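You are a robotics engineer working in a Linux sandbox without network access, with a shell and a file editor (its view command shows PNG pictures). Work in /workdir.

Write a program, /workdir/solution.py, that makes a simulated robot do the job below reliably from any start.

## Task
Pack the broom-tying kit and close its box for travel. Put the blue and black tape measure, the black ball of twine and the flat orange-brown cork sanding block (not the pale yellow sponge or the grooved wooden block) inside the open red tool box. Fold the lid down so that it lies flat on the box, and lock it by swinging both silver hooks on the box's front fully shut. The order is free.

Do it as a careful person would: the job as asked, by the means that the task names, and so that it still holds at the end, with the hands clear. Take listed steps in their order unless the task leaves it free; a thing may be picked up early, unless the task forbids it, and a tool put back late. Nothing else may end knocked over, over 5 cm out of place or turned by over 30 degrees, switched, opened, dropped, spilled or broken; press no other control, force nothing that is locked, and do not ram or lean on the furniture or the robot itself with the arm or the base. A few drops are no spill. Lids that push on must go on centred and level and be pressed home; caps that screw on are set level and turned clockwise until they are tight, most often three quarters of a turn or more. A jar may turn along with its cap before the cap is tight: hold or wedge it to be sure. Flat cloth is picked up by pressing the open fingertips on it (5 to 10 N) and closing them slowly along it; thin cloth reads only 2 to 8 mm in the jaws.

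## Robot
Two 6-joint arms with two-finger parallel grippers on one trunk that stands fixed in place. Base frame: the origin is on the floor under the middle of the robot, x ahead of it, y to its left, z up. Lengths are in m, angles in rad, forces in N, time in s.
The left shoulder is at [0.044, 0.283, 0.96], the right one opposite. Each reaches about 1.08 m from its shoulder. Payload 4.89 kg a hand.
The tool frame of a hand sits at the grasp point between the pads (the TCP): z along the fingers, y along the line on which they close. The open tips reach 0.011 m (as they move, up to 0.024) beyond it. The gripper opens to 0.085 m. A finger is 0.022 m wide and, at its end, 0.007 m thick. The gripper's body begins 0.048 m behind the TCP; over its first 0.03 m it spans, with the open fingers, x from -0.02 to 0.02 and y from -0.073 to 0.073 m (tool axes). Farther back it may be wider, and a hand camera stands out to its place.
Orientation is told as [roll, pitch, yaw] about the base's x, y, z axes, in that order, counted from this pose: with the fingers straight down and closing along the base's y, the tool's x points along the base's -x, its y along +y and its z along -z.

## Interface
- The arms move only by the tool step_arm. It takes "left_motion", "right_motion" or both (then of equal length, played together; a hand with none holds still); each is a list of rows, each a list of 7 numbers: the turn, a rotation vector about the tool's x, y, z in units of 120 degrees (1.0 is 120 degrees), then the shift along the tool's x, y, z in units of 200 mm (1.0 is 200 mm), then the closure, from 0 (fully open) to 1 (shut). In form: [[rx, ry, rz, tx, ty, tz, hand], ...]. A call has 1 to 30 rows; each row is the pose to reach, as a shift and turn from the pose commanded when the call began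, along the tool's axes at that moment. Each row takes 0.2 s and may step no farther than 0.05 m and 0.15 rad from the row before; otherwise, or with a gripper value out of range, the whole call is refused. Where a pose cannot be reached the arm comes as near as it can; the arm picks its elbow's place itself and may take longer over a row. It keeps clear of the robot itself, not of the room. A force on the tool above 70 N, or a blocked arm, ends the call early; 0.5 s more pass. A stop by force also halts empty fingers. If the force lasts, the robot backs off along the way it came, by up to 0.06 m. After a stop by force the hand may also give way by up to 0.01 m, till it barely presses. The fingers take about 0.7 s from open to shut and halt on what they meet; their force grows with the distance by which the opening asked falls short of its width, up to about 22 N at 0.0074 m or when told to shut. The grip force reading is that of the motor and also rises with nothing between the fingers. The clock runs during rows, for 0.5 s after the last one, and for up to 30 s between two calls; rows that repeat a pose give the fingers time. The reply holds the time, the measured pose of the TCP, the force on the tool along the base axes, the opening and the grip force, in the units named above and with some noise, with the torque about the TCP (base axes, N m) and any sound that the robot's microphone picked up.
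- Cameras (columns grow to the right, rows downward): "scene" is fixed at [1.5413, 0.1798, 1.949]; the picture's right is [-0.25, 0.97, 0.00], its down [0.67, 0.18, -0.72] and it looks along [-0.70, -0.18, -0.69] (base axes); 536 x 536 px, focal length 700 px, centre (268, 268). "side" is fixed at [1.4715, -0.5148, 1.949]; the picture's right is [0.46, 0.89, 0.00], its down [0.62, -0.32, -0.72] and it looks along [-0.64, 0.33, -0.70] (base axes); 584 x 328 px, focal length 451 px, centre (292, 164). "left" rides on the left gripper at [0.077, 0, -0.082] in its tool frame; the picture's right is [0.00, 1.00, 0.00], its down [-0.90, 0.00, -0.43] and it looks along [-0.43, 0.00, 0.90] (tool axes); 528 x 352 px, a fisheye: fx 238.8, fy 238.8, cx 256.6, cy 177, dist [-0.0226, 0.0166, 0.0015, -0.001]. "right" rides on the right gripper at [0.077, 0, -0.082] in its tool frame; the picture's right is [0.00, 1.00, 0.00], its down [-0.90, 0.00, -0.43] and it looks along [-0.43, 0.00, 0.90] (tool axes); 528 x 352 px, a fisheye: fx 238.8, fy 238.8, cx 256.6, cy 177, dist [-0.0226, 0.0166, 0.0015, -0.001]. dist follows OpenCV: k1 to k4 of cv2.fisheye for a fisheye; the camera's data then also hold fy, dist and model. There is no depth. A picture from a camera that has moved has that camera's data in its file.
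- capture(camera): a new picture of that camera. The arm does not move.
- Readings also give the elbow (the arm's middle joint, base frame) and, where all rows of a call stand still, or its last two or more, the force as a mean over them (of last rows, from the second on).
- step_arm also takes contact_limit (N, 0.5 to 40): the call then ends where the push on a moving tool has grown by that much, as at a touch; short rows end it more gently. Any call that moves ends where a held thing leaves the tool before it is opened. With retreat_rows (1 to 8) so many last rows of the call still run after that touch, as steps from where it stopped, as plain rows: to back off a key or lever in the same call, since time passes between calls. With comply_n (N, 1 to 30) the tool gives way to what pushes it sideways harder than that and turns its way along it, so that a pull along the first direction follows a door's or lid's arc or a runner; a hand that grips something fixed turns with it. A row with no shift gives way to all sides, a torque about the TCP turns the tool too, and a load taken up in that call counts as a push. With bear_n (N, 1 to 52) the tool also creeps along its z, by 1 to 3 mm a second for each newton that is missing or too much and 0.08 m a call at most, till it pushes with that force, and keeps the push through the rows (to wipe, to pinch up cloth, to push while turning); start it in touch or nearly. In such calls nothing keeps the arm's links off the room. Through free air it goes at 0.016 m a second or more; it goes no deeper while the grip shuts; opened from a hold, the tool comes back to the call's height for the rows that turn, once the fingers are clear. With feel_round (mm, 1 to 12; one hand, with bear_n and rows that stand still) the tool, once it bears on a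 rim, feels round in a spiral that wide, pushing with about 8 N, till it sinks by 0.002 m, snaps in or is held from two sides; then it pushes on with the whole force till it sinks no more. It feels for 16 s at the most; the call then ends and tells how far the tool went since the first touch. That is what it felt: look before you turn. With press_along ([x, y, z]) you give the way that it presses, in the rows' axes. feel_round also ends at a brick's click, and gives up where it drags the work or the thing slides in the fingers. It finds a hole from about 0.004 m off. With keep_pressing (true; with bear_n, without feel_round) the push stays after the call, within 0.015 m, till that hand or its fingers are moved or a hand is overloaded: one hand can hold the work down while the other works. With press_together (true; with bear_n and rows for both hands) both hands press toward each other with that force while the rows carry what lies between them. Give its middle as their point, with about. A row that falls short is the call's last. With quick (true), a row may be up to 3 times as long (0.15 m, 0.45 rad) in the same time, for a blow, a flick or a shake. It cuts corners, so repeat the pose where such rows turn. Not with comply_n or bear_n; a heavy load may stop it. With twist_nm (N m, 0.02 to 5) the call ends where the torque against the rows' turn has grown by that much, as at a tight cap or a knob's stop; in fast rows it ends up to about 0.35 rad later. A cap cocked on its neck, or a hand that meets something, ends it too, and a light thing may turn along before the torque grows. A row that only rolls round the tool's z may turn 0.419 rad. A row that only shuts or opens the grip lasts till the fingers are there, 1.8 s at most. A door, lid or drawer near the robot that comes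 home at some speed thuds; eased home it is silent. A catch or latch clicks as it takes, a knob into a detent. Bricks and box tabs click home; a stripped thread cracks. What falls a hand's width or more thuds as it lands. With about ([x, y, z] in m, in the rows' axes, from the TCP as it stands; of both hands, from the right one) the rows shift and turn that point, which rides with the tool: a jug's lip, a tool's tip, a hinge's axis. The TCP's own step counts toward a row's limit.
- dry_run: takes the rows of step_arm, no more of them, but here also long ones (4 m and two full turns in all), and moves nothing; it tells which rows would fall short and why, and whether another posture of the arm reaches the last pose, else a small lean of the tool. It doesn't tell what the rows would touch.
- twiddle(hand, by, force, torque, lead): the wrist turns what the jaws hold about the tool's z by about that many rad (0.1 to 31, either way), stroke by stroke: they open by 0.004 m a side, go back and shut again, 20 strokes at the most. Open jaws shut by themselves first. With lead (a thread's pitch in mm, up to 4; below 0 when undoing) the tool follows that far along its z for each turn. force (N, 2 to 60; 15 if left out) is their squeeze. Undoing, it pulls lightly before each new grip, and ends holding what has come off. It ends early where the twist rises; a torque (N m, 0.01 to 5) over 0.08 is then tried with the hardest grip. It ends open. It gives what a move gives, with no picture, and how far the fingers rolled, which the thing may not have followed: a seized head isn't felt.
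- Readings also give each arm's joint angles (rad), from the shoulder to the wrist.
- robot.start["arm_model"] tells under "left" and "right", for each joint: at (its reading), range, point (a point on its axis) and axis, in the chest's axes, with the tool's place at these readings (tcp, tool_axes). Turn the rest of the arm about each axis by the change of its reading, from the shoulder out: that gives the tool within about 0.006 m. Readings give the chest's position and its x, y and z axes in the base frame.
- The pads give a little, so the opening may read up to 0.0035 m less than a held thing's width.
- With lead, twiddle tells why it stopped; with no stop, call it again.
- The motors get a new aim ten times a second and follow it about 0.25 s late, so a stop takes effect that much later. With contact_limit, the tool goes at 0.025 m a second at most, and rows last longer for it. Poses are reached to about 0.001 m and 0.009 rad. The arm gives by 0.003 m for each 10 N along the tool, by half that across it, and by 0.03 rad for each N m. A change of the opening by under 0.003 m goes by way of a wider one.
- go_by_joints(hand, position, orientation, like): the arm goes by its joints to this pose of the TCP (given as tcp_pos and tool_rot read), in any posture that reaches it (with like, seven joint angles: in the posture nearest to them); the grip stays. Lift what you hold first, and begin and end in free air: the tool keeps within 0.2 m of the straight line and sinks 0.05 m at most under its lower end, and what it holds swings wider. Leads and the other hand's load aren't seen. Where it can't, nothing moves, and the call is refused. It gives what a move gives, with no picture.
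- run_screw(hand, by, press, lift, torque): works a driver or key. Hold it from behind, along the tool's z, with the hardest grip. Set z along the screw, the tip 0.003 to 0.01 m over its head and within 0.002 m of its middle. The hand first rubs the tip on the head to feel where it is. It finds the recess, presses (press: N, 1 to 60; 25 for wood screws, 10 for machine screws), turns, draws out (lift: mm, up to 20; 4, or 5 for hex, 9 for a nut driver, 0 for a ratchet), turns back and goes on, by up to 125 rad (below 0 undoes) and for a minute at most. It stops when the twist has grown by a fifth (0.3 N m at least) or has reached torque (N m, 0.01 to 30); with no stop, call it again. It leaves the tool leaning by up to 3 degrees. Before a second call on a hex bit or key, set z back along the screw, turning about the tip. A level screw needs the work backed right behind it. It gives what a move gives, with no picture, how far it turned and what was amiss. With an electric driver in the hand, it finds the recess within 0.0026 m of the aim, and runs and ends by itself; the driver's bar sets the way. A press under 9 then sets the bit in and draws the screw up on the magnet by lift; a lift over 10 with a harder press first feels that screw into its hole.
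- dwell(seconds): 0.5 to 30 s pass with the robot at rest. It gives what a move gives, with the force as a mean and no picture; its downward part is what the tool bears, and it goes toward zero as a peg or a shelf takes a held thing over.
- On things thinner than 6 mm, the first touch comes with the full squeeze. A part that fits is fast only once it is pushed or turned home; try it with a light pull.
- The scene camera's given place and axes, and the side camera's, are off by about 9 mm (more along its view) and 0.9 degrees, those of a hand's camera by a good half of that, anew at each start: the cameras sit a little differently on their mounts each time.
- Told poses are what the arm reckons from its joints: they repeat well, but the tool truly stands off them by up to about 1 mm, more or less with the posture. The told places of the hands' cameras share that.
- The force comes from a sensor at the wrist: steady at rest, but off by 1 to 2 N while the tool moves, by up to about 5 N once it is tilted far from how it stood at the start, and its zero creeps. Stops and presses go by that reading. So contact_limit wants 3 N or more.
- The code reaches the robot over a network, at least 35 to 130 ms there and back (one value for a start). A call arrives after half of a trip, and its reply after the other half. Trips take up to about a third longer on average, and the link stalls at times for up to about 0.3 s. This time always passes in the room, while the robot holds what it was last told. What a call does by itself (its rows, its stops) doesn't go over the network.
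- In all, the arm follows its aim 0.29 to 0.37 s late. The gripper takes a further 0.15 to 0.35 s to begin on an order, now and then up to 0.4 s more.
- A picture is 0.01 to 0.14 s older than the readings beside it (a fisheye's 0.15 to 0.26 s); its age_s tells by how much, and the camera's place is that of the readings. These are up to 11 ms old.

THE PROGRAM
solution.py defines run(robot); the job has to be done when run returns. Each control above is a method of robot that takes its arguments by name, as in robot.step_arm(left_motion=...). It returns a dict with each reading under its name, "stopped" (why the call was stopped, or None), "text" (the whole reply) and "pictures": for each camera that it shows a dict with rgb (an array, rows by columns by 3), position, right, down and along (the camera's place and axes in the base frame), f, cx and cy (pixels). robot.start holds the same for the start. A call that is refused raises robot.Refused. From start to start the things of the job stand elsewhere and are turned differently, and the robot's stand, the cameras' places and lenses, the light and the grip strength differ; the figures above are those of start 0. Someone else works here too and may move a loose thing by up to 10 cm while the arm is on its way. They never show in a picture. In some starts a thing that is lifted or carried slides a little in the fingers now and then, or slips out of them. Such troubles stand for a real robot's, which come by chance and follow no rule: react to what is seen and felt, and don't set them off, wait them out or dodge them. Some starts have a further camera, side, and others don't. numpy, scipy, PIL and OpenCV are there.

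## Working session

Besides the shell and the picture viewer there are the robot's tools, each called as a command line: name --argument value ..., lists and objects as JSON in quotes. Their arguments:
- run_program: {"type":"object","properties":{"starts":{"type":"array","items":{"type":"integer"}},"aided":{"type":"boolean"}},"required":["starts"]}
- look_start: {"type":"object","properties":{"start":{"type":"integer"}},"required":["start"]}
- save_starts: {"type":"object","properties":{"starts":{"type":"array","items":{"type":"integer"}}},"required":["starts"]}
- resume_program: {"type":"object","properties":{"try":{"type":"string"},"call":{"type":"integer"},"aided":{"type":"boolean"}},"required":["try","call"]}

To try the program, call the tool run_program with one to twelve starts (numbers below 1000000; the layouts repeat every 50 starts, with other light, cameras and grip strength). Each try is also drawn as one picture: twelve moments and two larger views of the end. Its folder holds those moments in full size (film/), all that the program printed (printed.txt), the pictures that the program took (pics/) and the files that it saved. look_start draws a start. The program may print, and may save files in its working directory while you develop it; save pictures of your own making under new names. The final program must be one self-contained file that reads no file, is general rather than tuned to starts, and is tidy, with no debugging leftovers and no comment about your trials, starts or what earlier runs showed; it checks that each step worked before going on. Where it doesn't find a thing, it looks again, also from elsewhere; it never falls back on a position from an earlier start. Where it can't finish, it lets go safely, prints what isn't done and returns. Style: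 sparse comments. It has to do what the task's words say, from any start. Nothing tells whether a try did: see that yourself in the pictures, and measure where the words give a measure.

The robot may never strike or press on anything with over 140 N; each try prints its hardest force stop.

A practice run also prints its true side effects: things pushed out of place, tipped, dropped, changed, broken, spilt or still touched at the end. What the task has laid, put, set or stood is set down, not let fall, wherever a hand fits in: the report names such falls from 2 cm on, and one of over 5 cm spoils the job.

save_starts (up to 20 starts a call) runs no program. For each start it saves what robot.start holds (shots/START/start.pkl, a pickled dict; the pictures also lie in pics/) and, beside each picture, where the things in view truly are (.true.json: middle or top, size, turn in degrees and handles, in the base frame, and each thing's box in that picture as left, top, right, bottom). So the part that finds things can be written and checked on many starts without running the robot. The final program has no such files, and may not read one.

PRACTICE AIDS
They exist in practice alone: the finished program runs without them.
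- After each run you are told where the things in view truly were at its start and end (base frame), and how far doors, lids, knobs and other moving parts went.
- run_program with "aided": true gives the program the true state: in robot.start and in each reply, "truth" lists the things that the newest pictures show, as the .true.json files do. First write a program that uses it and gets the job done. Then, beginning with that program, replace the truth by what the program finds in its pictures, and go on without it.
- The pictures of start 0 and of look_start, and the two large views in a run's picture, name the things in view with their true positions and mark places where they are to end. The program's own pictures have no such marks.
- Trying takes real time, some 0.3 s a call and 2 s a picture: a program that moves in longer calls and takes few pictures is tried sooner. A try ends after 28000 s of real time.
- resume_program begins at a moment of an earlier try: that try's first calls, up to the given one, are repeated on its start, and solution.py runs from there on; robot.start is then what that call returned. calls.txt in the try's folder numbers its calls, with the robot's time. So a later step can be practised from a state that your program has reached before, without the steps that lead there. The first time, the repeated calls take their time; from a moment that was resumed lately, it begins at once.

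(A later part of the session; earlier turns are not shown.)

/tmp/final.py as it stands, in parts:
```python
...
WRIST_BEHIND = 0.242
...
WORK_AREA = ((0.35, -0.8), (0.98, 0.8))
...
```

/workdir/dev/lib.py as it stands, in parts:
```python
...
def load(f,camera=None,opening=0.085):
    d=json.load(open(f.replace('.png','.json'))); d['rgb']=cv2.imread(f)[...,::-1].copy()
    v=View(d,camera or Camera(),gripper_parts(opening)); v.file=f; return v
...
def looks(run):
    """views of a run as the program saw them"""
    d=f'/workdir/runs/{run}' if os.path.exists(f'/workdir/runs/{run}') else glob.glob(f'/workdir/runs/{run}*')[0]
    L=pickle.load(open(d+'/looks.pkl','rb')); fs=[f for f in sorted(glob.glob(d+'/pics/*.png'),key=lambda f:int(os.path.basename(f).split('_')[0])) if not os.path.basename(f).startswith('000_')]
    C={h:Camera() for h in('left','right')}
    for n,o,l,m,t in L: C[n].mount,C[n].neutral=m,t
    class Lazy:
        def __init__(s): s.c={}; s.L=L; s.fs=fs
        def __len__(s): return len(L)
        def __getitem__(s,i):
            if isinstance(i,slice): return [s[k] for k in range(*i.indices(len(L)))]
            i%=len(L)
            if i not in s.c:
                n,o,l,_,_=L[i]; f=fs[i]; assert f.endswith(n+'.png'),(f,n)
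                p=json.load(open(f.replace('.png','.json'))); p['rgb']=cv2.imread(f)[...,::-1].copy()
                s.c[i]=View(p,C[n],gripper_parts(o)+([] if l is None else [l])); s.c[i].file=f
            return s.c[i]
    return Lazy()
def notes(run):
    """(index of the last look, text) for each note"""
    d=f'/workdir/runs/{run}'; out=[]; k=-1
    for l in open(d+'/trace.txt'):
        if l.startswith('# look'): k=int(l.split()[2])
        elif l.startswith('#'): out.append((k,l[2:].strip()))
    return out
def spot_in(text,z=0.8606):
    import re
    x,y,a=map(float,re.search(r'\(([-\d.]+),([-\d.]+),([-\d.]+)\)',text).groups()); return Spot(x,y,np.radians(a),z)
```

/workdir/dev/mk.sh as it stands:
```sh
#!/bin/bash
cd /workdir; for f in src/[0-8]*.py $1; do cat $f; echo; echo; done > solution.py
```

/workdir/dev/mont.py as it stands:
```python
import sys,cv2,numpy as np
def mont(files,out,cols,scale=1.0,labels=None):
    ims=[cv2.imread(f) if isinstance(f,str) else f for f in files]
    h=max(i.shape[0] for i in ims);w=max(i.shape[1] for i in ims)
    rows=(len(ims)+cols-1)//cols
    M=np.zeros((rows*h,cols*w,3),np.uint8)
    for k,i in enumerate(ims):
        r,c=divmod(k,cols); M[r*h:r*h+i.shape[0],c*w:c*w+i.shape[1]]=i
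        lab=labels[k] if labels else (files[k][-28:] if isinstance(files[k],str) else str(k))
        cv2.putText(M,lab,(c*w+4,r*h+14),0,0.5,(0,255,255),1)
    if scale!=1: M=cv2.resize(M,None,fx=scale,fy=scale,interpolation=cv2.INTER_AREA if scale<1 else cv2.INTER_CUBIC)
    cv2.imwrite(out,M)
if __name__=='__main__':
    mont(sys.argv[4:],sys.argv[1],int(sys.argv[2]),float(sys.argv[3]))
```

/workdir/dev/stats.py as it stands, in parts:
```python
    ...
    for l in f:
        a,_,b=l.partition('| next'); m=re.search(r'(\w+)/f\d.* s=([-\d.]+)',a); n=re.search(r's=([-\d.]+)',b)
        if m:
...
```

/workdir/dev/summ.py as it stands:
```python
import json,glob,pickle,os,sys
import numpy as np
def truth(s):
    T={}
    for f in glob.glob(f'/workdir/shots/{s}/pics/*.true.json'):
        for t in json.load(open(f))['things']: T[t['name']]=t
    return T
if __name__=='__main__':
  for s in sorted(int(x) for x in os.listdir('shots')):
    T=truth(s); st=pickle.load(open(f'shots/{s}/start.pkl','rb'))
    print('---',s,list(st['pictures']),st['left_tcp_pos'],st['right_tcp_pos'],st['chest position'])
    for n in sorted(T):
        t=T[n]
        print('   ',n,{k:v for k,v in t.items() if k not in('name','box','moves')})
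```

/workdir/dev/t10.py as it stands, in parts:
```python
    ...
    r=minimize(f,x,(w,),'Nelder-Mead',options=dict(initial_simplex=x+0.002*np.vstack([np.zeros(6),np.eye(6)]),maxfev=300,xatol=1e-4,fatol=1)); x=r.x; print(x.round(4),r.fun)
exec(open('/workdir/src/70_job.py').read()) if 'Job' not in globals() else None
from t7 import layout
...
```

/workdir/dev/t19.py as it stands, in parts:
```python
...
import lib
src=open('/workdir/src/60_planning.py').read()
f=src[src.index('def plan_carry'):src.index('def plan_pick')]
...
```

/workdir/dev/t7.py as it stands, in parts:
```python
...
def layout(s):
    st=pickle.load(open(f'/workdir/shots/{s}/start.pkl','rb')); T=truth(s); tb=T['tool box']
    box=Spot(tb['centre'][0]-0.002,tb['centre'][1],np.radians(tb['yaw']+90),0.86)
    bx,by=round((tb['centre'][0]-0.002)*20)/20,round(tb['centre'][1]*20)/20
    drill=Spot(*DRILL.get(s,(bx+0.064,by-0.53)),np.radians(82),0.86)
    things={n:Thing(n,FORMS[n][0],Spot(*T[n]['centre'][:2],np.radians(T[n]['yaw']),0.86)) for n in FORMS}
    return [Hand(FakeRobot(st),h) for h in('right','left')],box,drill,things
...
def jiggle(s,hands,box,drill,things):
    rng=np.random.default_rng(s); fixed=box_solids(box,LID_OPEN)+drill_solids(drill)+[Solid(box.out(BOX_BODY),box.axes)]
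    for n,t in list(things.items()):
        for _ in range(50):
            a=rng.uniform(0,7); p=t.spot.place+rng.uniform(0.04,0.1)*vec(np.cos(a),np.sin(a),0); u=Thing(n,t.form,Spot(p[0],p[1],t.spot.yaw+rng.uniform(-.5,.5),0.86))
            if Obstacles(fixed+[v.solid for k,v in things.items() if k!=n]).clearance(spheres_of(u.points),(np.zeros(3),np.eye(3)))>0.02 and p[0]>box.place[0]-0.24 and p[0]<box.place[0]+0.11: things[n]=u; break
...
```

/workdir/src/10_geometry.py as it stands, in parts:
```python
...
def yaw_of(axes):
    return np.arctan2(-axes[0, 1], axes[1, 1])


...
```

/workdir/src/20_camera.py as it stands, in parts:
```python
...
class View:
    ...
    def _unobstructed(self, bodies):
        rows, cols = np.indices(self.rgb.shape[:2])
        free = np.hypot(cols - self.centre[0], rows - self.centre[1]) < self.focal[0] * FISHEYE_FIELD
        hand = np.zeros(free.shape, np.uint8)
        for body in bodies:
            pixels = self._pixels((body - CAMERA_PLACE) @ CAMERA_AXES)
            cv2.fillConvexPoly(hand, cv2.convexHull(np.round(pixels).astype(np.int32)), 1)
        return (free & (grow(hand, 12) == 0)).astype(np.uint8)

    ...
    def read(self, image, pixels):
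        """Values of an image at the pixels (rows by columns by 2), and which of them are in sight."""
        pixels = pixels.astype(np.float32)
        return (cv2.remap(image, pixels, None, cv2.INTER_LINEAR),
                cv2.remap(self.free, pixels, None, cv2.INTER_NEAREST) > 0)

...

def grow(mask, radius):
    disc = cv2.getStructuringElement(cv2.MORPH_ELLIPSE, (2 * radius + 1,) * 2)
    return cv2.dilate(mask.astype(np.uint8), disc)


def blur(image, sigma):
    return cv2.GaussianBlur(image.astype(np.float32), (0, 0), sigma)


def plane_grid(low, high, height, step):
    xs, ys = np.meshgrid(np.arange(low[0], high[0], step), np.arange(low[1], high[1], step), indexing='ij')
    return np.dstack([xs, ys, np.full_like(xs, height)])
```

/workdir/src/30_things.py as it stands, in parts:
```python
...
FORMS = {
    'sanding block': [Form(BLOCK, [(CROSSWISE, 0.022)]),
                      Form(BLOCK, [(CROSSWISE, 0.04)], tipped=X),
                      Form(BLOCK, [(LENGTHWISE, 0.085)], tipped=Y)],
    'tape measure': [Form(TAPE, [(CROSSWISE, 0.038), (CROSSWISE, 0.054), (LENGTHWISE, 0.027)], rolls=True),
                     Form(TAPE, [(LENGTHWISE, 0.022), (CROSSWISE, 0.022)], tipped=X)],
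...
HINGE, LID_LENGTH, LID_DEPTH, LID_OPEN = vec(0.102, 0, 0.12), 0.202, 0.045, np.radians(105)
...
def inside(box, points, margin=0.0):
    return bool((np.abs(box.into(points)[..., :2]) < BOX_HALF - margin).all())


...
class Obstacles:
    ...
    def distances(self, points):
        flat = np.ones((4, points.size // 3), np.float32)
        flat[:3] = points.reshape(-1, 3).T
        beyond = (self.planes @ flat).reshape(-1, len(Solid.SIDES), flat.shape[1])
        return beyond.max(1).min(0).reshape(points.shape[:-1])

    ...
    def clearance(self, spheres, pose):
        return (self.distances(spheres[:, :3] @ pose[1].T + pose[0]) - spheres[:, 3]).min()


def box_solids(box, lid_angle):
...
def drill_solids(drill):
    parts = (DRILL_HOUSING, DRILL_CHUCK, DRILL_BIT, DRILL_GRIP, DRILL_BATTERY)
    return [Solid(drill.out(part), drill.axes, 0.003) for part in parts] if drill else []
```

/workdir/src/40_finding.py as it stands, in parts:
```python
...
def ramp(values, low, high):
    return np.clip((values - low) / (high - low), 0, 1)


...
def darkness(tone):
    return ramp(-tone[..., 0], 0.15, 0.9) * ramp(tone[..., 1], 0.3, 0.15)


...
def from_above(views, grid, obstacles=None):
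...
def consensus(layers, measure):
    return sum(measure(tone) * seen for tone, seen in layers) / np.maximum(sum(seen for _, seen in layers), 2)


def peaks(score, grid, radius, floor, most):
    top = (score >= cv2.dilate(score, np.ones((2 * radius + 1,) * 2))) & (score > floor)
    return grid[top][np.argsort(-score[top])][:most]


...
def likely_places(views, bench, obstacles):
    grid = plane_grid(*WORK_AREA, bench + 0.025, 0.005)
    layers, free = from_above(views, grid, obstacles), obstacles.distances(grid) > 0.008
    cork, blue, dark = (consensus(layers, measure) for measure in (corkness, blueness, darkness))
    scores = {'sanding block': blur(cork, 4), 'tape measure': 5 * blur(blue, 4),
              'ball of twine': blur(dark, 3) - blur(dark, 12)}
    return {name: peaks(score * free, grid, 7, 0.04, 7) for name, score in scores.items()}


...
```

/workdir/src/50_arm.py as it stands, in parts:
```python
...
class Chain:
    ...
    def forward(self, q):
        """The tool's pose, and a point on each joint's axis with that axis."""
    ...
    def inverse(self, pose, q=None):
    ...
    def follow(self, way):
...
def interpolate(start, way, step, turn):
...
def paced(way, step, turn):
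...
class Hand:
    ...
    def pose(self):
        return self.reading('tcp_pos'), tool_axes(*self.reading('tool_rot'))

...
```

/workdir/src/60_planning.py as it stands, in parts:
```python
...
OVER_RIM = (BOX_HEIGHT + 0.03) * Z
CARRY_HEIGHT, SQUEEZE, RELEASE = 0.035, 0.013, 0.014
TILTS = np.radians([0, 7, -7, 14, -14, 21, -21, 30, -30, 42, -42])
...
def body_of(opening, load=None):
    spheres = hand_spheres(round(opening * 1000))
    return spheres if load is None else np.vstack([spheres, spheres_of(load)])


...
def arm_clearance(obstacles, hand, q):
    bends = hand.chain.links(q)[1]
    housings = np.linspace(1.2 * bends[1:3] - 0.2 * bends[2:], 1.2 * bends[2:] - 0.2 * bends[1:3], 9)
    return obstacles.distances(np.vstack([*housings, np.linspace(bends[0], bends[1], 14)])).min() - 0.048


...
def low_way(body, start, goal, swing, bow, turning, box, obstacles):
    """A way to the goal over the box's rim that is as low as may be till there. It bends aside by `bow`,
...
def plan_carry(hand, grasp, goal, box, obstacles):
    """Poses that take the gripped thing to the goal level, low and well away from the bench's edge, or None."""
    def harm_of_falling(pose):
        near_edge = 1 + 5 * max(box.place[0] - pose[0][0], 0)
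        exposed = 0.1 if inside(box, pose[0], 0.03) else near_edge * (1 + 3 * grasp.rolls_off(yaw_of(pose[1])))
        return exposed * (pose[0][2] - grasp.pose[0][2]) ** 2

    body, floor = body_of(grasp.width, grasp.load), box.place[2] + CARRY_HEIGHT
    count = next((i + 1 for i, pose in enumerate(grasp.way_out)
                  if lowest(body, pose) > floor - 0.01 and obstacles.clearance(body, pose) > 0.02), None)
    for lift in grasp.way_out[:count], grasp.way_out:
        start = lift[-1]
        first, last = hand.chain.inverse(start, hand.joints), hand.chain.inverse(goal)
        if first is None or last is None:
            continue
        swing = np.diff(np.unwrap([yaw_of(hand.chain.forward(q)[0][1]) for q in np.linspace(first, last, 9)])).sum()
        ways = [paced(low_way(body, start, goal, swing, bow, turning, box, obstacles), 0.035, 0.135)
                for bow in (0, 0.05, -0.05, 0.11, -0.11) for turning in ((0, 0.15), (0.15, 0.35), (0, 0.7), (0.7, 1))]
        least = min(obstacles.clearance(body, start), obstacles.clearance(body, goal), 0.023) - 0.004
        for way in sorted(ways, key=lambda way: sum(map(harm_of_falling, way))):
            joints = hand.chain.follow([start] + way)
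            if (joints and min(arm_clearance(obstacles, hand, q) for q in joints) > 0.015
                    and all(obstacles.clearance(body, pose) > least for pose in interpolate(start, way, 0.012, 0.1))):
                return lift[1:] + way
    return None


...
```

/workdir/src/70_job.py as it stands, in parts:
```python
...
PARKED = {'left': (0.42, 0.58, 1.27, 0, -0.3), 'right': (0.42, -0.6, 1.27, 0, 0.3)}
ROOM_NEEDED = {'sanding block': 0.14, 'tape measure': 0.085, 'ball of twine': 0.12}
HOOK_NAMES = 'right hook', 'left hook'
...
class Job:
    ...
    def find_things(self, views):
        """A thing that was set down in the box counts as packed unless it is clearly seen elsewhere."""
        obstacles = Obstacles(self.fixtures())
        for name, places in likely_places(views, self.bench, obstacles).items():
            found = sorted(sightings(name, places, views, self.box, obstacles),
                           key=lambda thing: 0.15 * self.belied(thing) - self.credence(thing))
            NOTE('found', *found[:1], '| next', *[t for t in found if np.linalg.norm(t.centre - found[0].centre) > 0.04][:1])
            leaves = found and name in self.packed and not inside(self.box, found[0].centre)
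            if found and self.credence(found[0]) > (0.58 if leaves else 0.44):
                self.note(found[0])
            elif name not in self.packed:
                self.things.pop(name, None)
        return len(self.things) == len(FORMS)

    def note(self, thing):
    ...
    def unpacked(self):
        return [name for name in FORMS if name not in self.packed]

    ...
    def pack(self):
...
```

View /workdir/view/a.png

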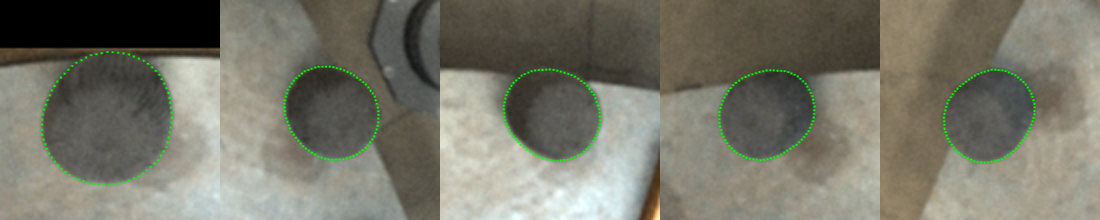

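```bash
cd /workdir/dev; export OMP_NUM_THREADS=1 OPENBLAS_NUM_THREADS=1; cat > t27.py <<'EOF'
from lib import *
import re
data=[]
for d in sorted(glob.glob('/workdir/runs/0*')):
    run=os.path.basename(d)
    if not os.path.exists(d+'/looks.pkl') or run[:3] in('015','016','017'): continue
    try:
        V=looks(run); N=notes(run)
        box=spot_in([t for k,t in N if t.startswith('box (')][0],0.86); drill=spot_in([t for k,t in N if t.startswith('drill')][0],0.86)
        T={}
        for n in ('sand','tape','ball'):
            T[n]=spot_in([t for k,t in N if t.startswith('found '+n) and float(re.search(r's=([-\d.]+)',t)[1])>0.5][0]).place
        O=Obstacles(box_solids(box,LID_OPEN)+drill_solids(drill))
        grid=plane_grid(*WORK_AREA,0.86+0.025,0.005)
        layers,free=from_above(V[:10],grid,O),O.distances(grid)>0.008
        data.append((run,T,free,[(t.astype(np.float16),s) for t,s in layers]))
    except Exception as e: print(run,repr(e)[:60])
pickle.dump(data,open('/tmp/cand.pkl','wb')); print(len(data))
EOF
python t27.py; cat > t28.py <<'EOF'
from lib import *
data=pickle.load(open('/tmp/cand.pkl','rb')); grid=plane_grid(*WORK_AREA,0.885,0.005)
disc=lambda r:cv2.getStructuringElement(cv2.MORPH_ELLIPSE,(2*r+1,)*2)
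def soft(tone): return ramp(-tone[...,0],0.05,0.5)*ramp(tone[...,1],0.3,0.15)
def opened(d,r): return cv2.morphologyEx(blur(d,1),cv2.MORPH_OPEN,disc(r))
S={'dog':lambda L:(lambda d:blur(d,3)-blur(d,12))(consensus(L,darkness)),
   'hat':lambda L:(lambda d:blur(d-opened(d,12),3))(consensus(L,darkness)),
   'band':lambda L:(lambda d:blur(opened(d,4)-opened(d,11),3))(consensus(L,darkness)),
   'bandsoft':lambda L:(lambda d:blur(opened(d,4)-opened(d,11),3))(consensus(L,soft)),
   'bandsoft5':lambda L:(lambda d:blur(opened(d,5)-opened(d,11),3))(consensus(L,soft)),
   'dogsoft':lambda L:(lambda d:blur(d,3)-blur(d,12))(consensus(L,soft)),
   'sand':lambda L:blur(consensus(L,corkness),4),'tape':lambda L:5*blur(consensus(L,blueness),4)}
R={k:[] for k in S};E={k:[] for k in S}
for run,T,free,L in data:
    L=[(t.astype(np.float32),s) for t,s in L]
    for k,f in S.items():
        P=peaks(f(L)*free,grid,7,0.04,40); d=np.linalg.norm(P[:,:2]-T.get(k,T['ball'])[:2],axis=1)
        i=np.nonzero(d<0.025)[0]; R[k].append(i[0] if len(i) else 99); E[k].append(d.min())
for k in S: print(k,np.bincount(np.minimum(R[k],12)),'err',np.percentile(E[k],[50,90,100]).round(3),[(data[i][0][4:],int(r)) for i,r in enumerate(R[k]) if r>=4][:8])
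EOF
python t28.py
```

```text
62
dog [45  5  8  2  0  0  0  1  1] err [0.014 0.018 0.024] [('start8', 8), ('start58', 7)]
hat [44  6  6  2  2  0  0  0  1  1] err [0.013 0.017 0.024] [('start8', 9), ('start28', 4), ('start53', 4), ('start58', 8)]
band [58  0  2  0  0  0  0  1  0  1] err [0.01  0.013 0.018] [('start8', 9), ('start58', 7)]
bandsoft [55  4  1  0  0  1  1] err [0.004 0.009 0.012] [('start8', 5), ('start58', 6)]
bandsoft5 [59  2  0  1] err [0.003 0.007 0.017] []
dogsoft [52  7  1  1  1] err [0.009 0.014 0.019] [('start58', 4)]
sand [62] err [0.003 0.005 0.007] []
tape [62] err [0.007 0.014 0.019] []
```

```bash
cd /workdir/dev; export OMP_NUM_THREADS=1 OPENBLAS_NUM_THREADS=1; cat > t27b.py <<'EOF'
from lib import *
import re
data=[]
for d in sorted(glob.glob('/workdir/runs/0*')):
    run=os.path.basename(d)
    if not os.path.exists(d+'/looks.pkl') or run[:3] in('015','016','017') or run<'012': continue
    V=looks(run); N=notes(run); box=drill=None; first=True; lastsurvey=None
    for i,(k,t) in enumerate(N):
        if t.startswith('box (') : box=spot_in(t,0.86); lastsurvey=k
        if t.startswith('drill ('): drill=spot_in(t,0.86)
        if t.startswith('found ball'):
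            if first: first=False; continue
            if float(re.search(r's=([-\d.]+)',t)[1])<0.5: continue
            a=lastsurvey-9 if k-lastsurvey<=3 else k-2
            O=Obstacles(box_solids(box,LID_OPEN)+drill_solids(drill))
            grid=plane_grid(*WORK_AREA,0.86+0.025,0.005)
            layers,free=from_above(V[a:k+1],grid,O),O.distances(grid)>0.008
            P=spot_in(t).place
            data.append((run+f':{k+1-a}'+'bi'[inside(box,P)],{'ball':P},free,[(t.astype(np.float16),s) for t,s in layers]))
pickle.dump(data,open('/tmp/cand2.pkl','wb')); print(len(data))
EOF
python t27b.py; cat > t28.py <<'EOF'
from lib import *
grid=plane_grid(*WORK_AREA,0.885,0.005)
disc=lambda r:cv2.getStructuringElement(cv2.MORPH_ELLIPSE,(2*r+1,)*2)
def soft(tone): return ramp(-tone[...,0],0.05,0.5)*ramp(tone[...,1],0.3,0.15)
def opened(d,r): return cv2.morphologyEx(blur(d,1),cv2.MORPH_OPEN,disc(r))
dog=lambda d:blur(d,3)-blur(d,12)
band=lambda d,r=5:blur(opened(d,r)-opened(d,11),3)
S={'dog':lambda d,s:dog(d),'band5':lambda d,s:band(d),'bandsoft5':lambda d,s:band(s),'dogsoft':lambda d,s:dog(s),'sum':lambda d,s:dog(d)+band(s),'sum2':lambda d,s:band(d)+band(s),'sum3':lambda d,s:0.5*dog(d)+band(s),'mix':lambda d,s:band(d+s)}
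for f in('/tmp/cand.pkl','/tmp/cand2.pkl'):
  data=pickle.load(open(f,'rb'))
  R={k:[] for k in S};E={k:[] for k in S}
  for run,T,free,L in data:
    L=[(t.astype(np.float32),s) for t,s in L]; D=consensus(L,darkness),consensus(L,soft)
    for k,f in S.items():
        P=peaks(f(*D)*free,grid,7,0.04,40); d=np.linalg.norm(P[:,:2]-T.get(k,T['ball'])[:2],axis=1)
        i=np.nonzero(d<0.025)[0]; R[k].append(i[0] if len(i) else 99); E[k].append(d.min())
  for k in S: print(k,np.bincount(np.minimum(R[k],12)),'err',np.percentile(E[k],[50,90,100]).round(3),[(data[i][0][9:],int(r)) for i,r in enumerate(R[k]) if r>=4][:8])
  print()
EOF
python t28.py
```

```text
139
dog [45  5  8  2  0  0  0  1  1] err [0.014 0.018 0.024] [('8', 8), ('58', 7)]
band5 [58  2  0  0  0  1  1] err [0.007 0.012 0.015] [('8', 6), ('58', 5)]
bandsoft5 [59  2  0  1] err [0.003 0.007 0.017] []
dogsoft [52  7  1  1  1] err [0.009 0.014 0.019] [('58', 4)]
sum [60  0  0  0  1  0  1] err [0.01  0.014 0.016] [('8', 6), ('58', 4)]
sum2 [60  0  0  2] err [0.005 0.009 0.012] []
sum3 [60  0  0  0  2] err [0.008 0.011 0.016] [('8', 4), ('58', 4)]
mix [60  0  1  1] err [0.005 0.009 0.012] []

dog [118  17   4] err [0.012 0.016 0.022] []
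band5 [122  12   3   2] err [0.006 0.009 0.012] []
bandsoft5 [130   8   1] err [0.006 0.011 0.015] []
dogsoft [123  11   0   3   2] err [0.009 0.017 0.019] [('16:13b', 4), ('16:13b', 4)]
sum [132   7] err [0.008 0.011 0.016] []
sum2 [139] err [0.005 0.009 0.014] []
sum3 [132   7] err [0.007 0.01  0.013] []
mix [137   2] err [0.005 0.009 0.013] []
```

```bash
cd /workdir/dev; export OMP_NUM_THREADS=1 OPENBLAS_NUM_THREADS=1; sed -i "s/^S=.*/S={'a':lambda d,s:band(s)}/; s/^def soft.*/def soft(tone): return eval(sys.argv[1])/" t28.py; for e in "np.sqrt(darkness(tone))" "np.sqrt(ramp(-tone[...,0],0.05,0.9))*ramp(tone[...,1],0.3,0.15)" "ramp(-tone[...,0],0.05,0.7)*ramp(tone[...,1],0.3,0.15)"; do echo $e; python t28.py "$e" | grep .; done
```

```text
np.sqrt(darkness(tone))
a [60  0  2] err [0.004 0.008 0.014] []
a [138   1] err [0.005 0.009 0.013] []
np.sqrt(ramp(-tone[...,0],0.05,0.9))*ramp(tone[...,1],0.3,0.15)
a [55  6  1] err [0.004 0.007 0.017] []
a [135   4] err [0.005 0.009 0.013] []
ramp(-tone[...,0],0.05,0.7)*ramp(tone[...,1],0.3,0.15)
a [60  0  0  2] err [0.005 0.009 0.017] []
a [135   4] err [0.005 0.009 0.013] []
```

```bash
cd /workdir; export OMP_NUM_THREADS=1 OPENBLAS_NUM_THREADS=1; cat > dev/ed.py <<'EOF'
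def edit(p,*pairs):
    s=open(p).read()
    for a,b in pairs:
        assert s.count(a)==1,(p,a,s.count(a))
        s=s.replace(a,b)
    open(p,'w').write(s)
EOF
python - <<'EOF'
import sys; sys.path.insert(0,'dev')
from ed import edit
edit('src/20_camera.py',
("(grow(hand, 12) == 0)","(cv2.dilate(hand, disc(12)) == 0)"),
("""def grow(mask, radius):
    disc = cv2.getStructuringElement(cv2.MORPH_ELLIPSE, (2 * radius + 1,) * 2)
    return cv2.dilate(mask.astype(np.uint8), disc)
""","""def disc(radius):
    return cv2.getStructuringElement(cv2.MORPH_ELLIPSE, (2 * radius + 1,) * 2)
"""))
edit('src/40_finding.py',
("""    cork, blue, dark = (consensus(layers, measure) for measure in (corkness, blueness, darkness))
    scores = {'sanding block': blur(cork, 4), 'tape measure': 5 * blur(blue, 4),
              'ball of twine': blur(dark, 3) - blur(dark, 12)}
""","""    cork, blue, dark = (consensus(layers, measure) for measure in (corkness, blueness, lambda t: darkness(t) ** 0.5))
    scores = {'sanding block': blur(cork, 4), 'tape measure': 5 * blur(blue, 4),
              'ball of twine': blur(wider_than(dark, 5) - wider_than(dark, 11), 3)}
"""),
("""def peaks(score""","""def wider_than(score, radius):
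    return cv2.morphologyEx(blur(score, 1), cv2.MORPH_OPEN, disc(radius))


def peaks(score"""))
edit('src/70_job.py',
("'tape measure': 0.085,","'tape measure': 0.1,"),
("        return len(self.things) == len(FORMS)\n","        return all(name in self.things and self.things[name].score > 0.5 for name in self.unpacked())\n"))
edit('src/60_planning.py',
("CARRY_HEIGHT, SQUEEZE, RELEASE = 0.035, 0.013, 0.014","CARRY_HEIGHT, SAG, SQUEEZE, RELEASE = 0.035, 0.011, 0.013, 0.014"),
("""    body, floor = body_of(grasp.width, grasp.load), box.place[2] + CARRY_HEIGHT
""","""    load = np.vstack([grasp.load, grasp.load - SAG * Z @ grasp.pose[1]])
    body, floor = body_of(grasp.width, load), box.place[2] + CARRY_HEIGHT
"""))
EOF
grep -n "grow(" src/*.py; cd dev;  (python t18.py $(seq 0 19) > a.txt 2>&1 &) ; timeout 570 python t18.py $(seq 20 39) > b.txt 2>&1; sleep 10; cat a.txt b.txt | sed -E 's# c[0-9]+/hi([0-9]+)[^ ]*# h\1#g'
```

```text
0 sand:r,r15 R0.02/0.12 h12 tape:r,r52 h6 ball:r,r63 h5 17
1 sand:l,r29 h6 tape:r,r72 h6 ball:r,r65 h5 10
2 sand:r,r40 h7 tape:r,r50 h5 ball:r,r99 h5 10
3 tape:l,r15 h6 sand:r,r38 h22 ball:r,r99 h5 19
4 tape:r,r31 h10 sand:r,r95 h6 ball:r,r49 h6 11
5 sand:r,r9 h8 tape:r,r26 h6 ball:r,r68 h5 17
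6 sand:r,r43 h7 tape:r,r42 h6 ball:r,r61 h5 16
7 sand:r,r34 h5 tape:r,r39 h5 ball:r,r99 h5 15
8 sand:l,r21 h6 tape:r,r22 h20 ball:r,r99 h5 11
9 tape:r,r32 h9 sand:r,r32 h6 ball:r,r68 h5 11
10 tape:r,r22 R0.02/0.12 h7 sand:r,r30 h6 ball:r,r99 h5 12
11 tape:r,r31 h6 sand:r,r99 h6 ball:r,r99 h5 15
12 sand:r,r13 h5 tape:r,r39 h6 ball:r,r96 h6 14
13 tape:r,r56 h6 sand:r,r29 h5 ball:r,r99 h5 10
14 sand:l,r25 h6 ball:r,r32 h36 tape:l,r20 h5 12
15 tape:r,r23 h6 sand:r,r65 h6 ball:r,r99 h5 14
16 sand:r,r78 h6 tape:r,r25 h5 ball:r,r80 h6 10
17 sand:r,r81 h6 tape:r,r34 h5 ball:r,r97 h5 14
18 tape:r,r50 h5 sand:r,r69 h6 ball:r,r99 h6 14
19 tape:l,r8 h10 sand:r,r25 h5 ball:r,r27 h9 11
20 sand:l,r25 h7 ball:r,r99 h6 tape:r,r99 h5 12
21 sand:l,r3 h6 tape:r,r26 h7 ball:r,r99 h5 10
22 sand:l,r25 h7 tape:r,r80 h6 ball:r,r25 h6 15
23 tape:r,r9 h6 sand:r,r14 h6 ball:r,r25 h6 11
24 ball:r,r19 h6 sand:r,r12 h5 tape:r,r21 h5 13
25 sand:l,r35 h6 ball:r,r13 h8 tape:r,r22 h6 9
26 tape:r,r22 h10 sand:r,r45 h6 ball:r,r99 h5 11
27 tape:l,r17 h11 sand:r,r86 h6 ball:r,r87 h6 16
28 tape:l,r23 h7 sand:r,r36 h6 ball:r,r99 h6 11
29 sand:l,r93 h6 ball:r,r20 h8 tape:r,r36 h7 R0.02/0.12 9
30 tape:r,r20 R0.02/0.12 h10 sand:r,r18 h7 ball:r,r99 h6 15
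31 sand:l,r18 NOCARRY tape:r,r99 h6 ball:r,r91 h6 16
32 tape:l,r6 R0.02/0.12 NOCARRY sand:r,r67 h6 ball:r,r99 h5 19
33 sand:r,r25 h6 tape:r,r81 h6 ball:r,r40 h6 10
34 sand:r,r14 h7 tape:r,r39 h5 ball:r,r89 h5 9
35 tape:l,r12 h4 sand:r,r34 h6 ball:r,r49 h5 16
36 ball:r,r36 NOCARRY sand:r,r74 h6 tape:r,r56 h6 26
37 tape:l,r10 h8 sand:r,r24 h6 ball:r,r99 h6 13
38 tape:l,r20 h6 sand:r,r99 h6 ball:r,r99 h6 15
39 sand:l,r31 h7 tape:r,r58 h6 ball:r,r99 h6 11
```

```bash
cd /workdir/dev; export OMP_NUM_THREADS=1 OPENBLAS_NUM_THREADS=1; cat > t29.py <<'EOF'
from t18 import *
import t18, lib
_pc=plan_carry
def pc(hand,grasp,goal,box,obstacles):
    r=_pc(hand,grasp,goal,box,obstacles)
    if r is None:
        print(grasp.thing.name,hand.name,'tilt',np.degrees(grasp.tilt).round(),'yaw',np.degrees([yaw_of(grasp.pose[1]),yaw_of(goal[1])]).round(),grasp.pose[0].round(3),goal[0].round(3))
        load = np.vstack([grasp.load, grasp.load - SAG * Z @ grasp.pose[1]]); body=body_of(grasp.width,load)
        start=grasp.way_out[-1]
        first, last = hand.chain.inverse(start, hand.joints), hand.chain.inverse(goal)
        print('q',first.round(2),last.round(2))
        swing = np.diff(np.unwrap([yaw_of(hand.chain.forward(q)[0][1]) for q in np.linspace(first, last, 9)])).sum()
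        for bow in (0,0.05,-0.05,0.11,-0.11):
          o=[]
          for turning in ((0, 0.15), (0.15, 0.35), (0, 0.7), (0.7, 1)):
            way=paced(low_way(body, start, goal, swing, bow, turning, box, obstacles), 0.035, 0.135)
            far=max(np.linalg.norm(p[0]-WRIST_BEHIND*p[1][:,2]-hand.chain.points[0]) for p in way)
            J=hand.chain.follow([start]+way)
            o.append(f'far{far:.3f} z{max(p[0][2] for p in way):.2f} '+('noIK' if not J else f'arm{min(arm_clearance(obstacles,hand,q) for q in J):.3f} cl{min(obstacles.clearance(body, pose) for pose in interpolate(start, way, 0.012, 0.1)):.3f}'))
          print(bow,' | '.join(o))
    return r
lib.plan_carry=pc
for s in map(int,sys.argv[1:]):
    L=layout(s%50)
    if s>=50: jiggle(s,*L)
    hands,box,drill,things=L
    j=Job(R(hands[0].robot.start)); j.box,j.drill,j.bench,j.things=box,drill,0.86,things
    print('==',s); j.pack()
EOF
python t29.py 31 32 36
```

```text
== 31
sanding block left tilt 0.0 yaw [-31. -90.] [ 0.723 -0.138  0.884] [0.7   0.206 1.038]
q [0.56 1.03 0.47 1.5  1.57 0.02] [ 0.12  0.42  1.32  1.74  1.57 -1.45]
0 far0.922 z1.05 noIK | far0.922 z1.05 noIK | far0.922 z1.05 noIK | far0.922 z1.05 noIK
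0.05 far0.922 z1.05 noIK | far0.922 z1.06 noIK | far0.922 z1.06 noIK | far0.922 z1.06 noIK
-0.05 far0.925 z1.16 noIK | far0.927 z1.15 noIK | far0.922 z1.16 noIK | far0.922 z1.13 noIK
0.11 far0.922 z1.06 noIK | far0.921 z1.06 noIK | far0.921 z1.06 noIK | far0.921 z1.06 noIK
-0.11 far1.012 z1.25 noIK | far1.013 z1.25 noIK | far1.015 z1.25 noIK | far1.016 z1.25 noIK
== 32
tape measure left tilt 7.0 yaw [-78.  -0.] [ 0.716 -0.089  0.887] [0.664 0.25  1.041]
q [ 0.54  1.01  0.38  1.31  1.66 -0.82] [0.06 0.38 1.35 1.61 1.56 0.06]
0 far0.942 z1.11 noIK | far0.940 z1.14 noIK | far0.940 z1.14 noIK | far0.940 z1.14 noIK
0.05 far0.930 z1.09 noIK | far0.927 z1.07 noIK | far0.926 z1.08 noIK | far0.927 z1.07 noIK
-0.05 far0.960 z1.16 noIK | far0.962 z1.20 noIK | far0.963 z1.23 noIK | far0.959 z1.24 noIK
0.11 far0.920 z1.07 noIK | far0.914 z1.06 noIK | far0.914 z1.06 noIK | far0.914 z1.06 noIK
-0.11 far1.009 z1.25 noIK | far1.012 z1.25 noIK | far1.011 z1.25 noIK | far1.006 z1.25 noIK
== 36
```

```bash
cd /workdir; dev/mk.sh
```

```text
(no output)
```

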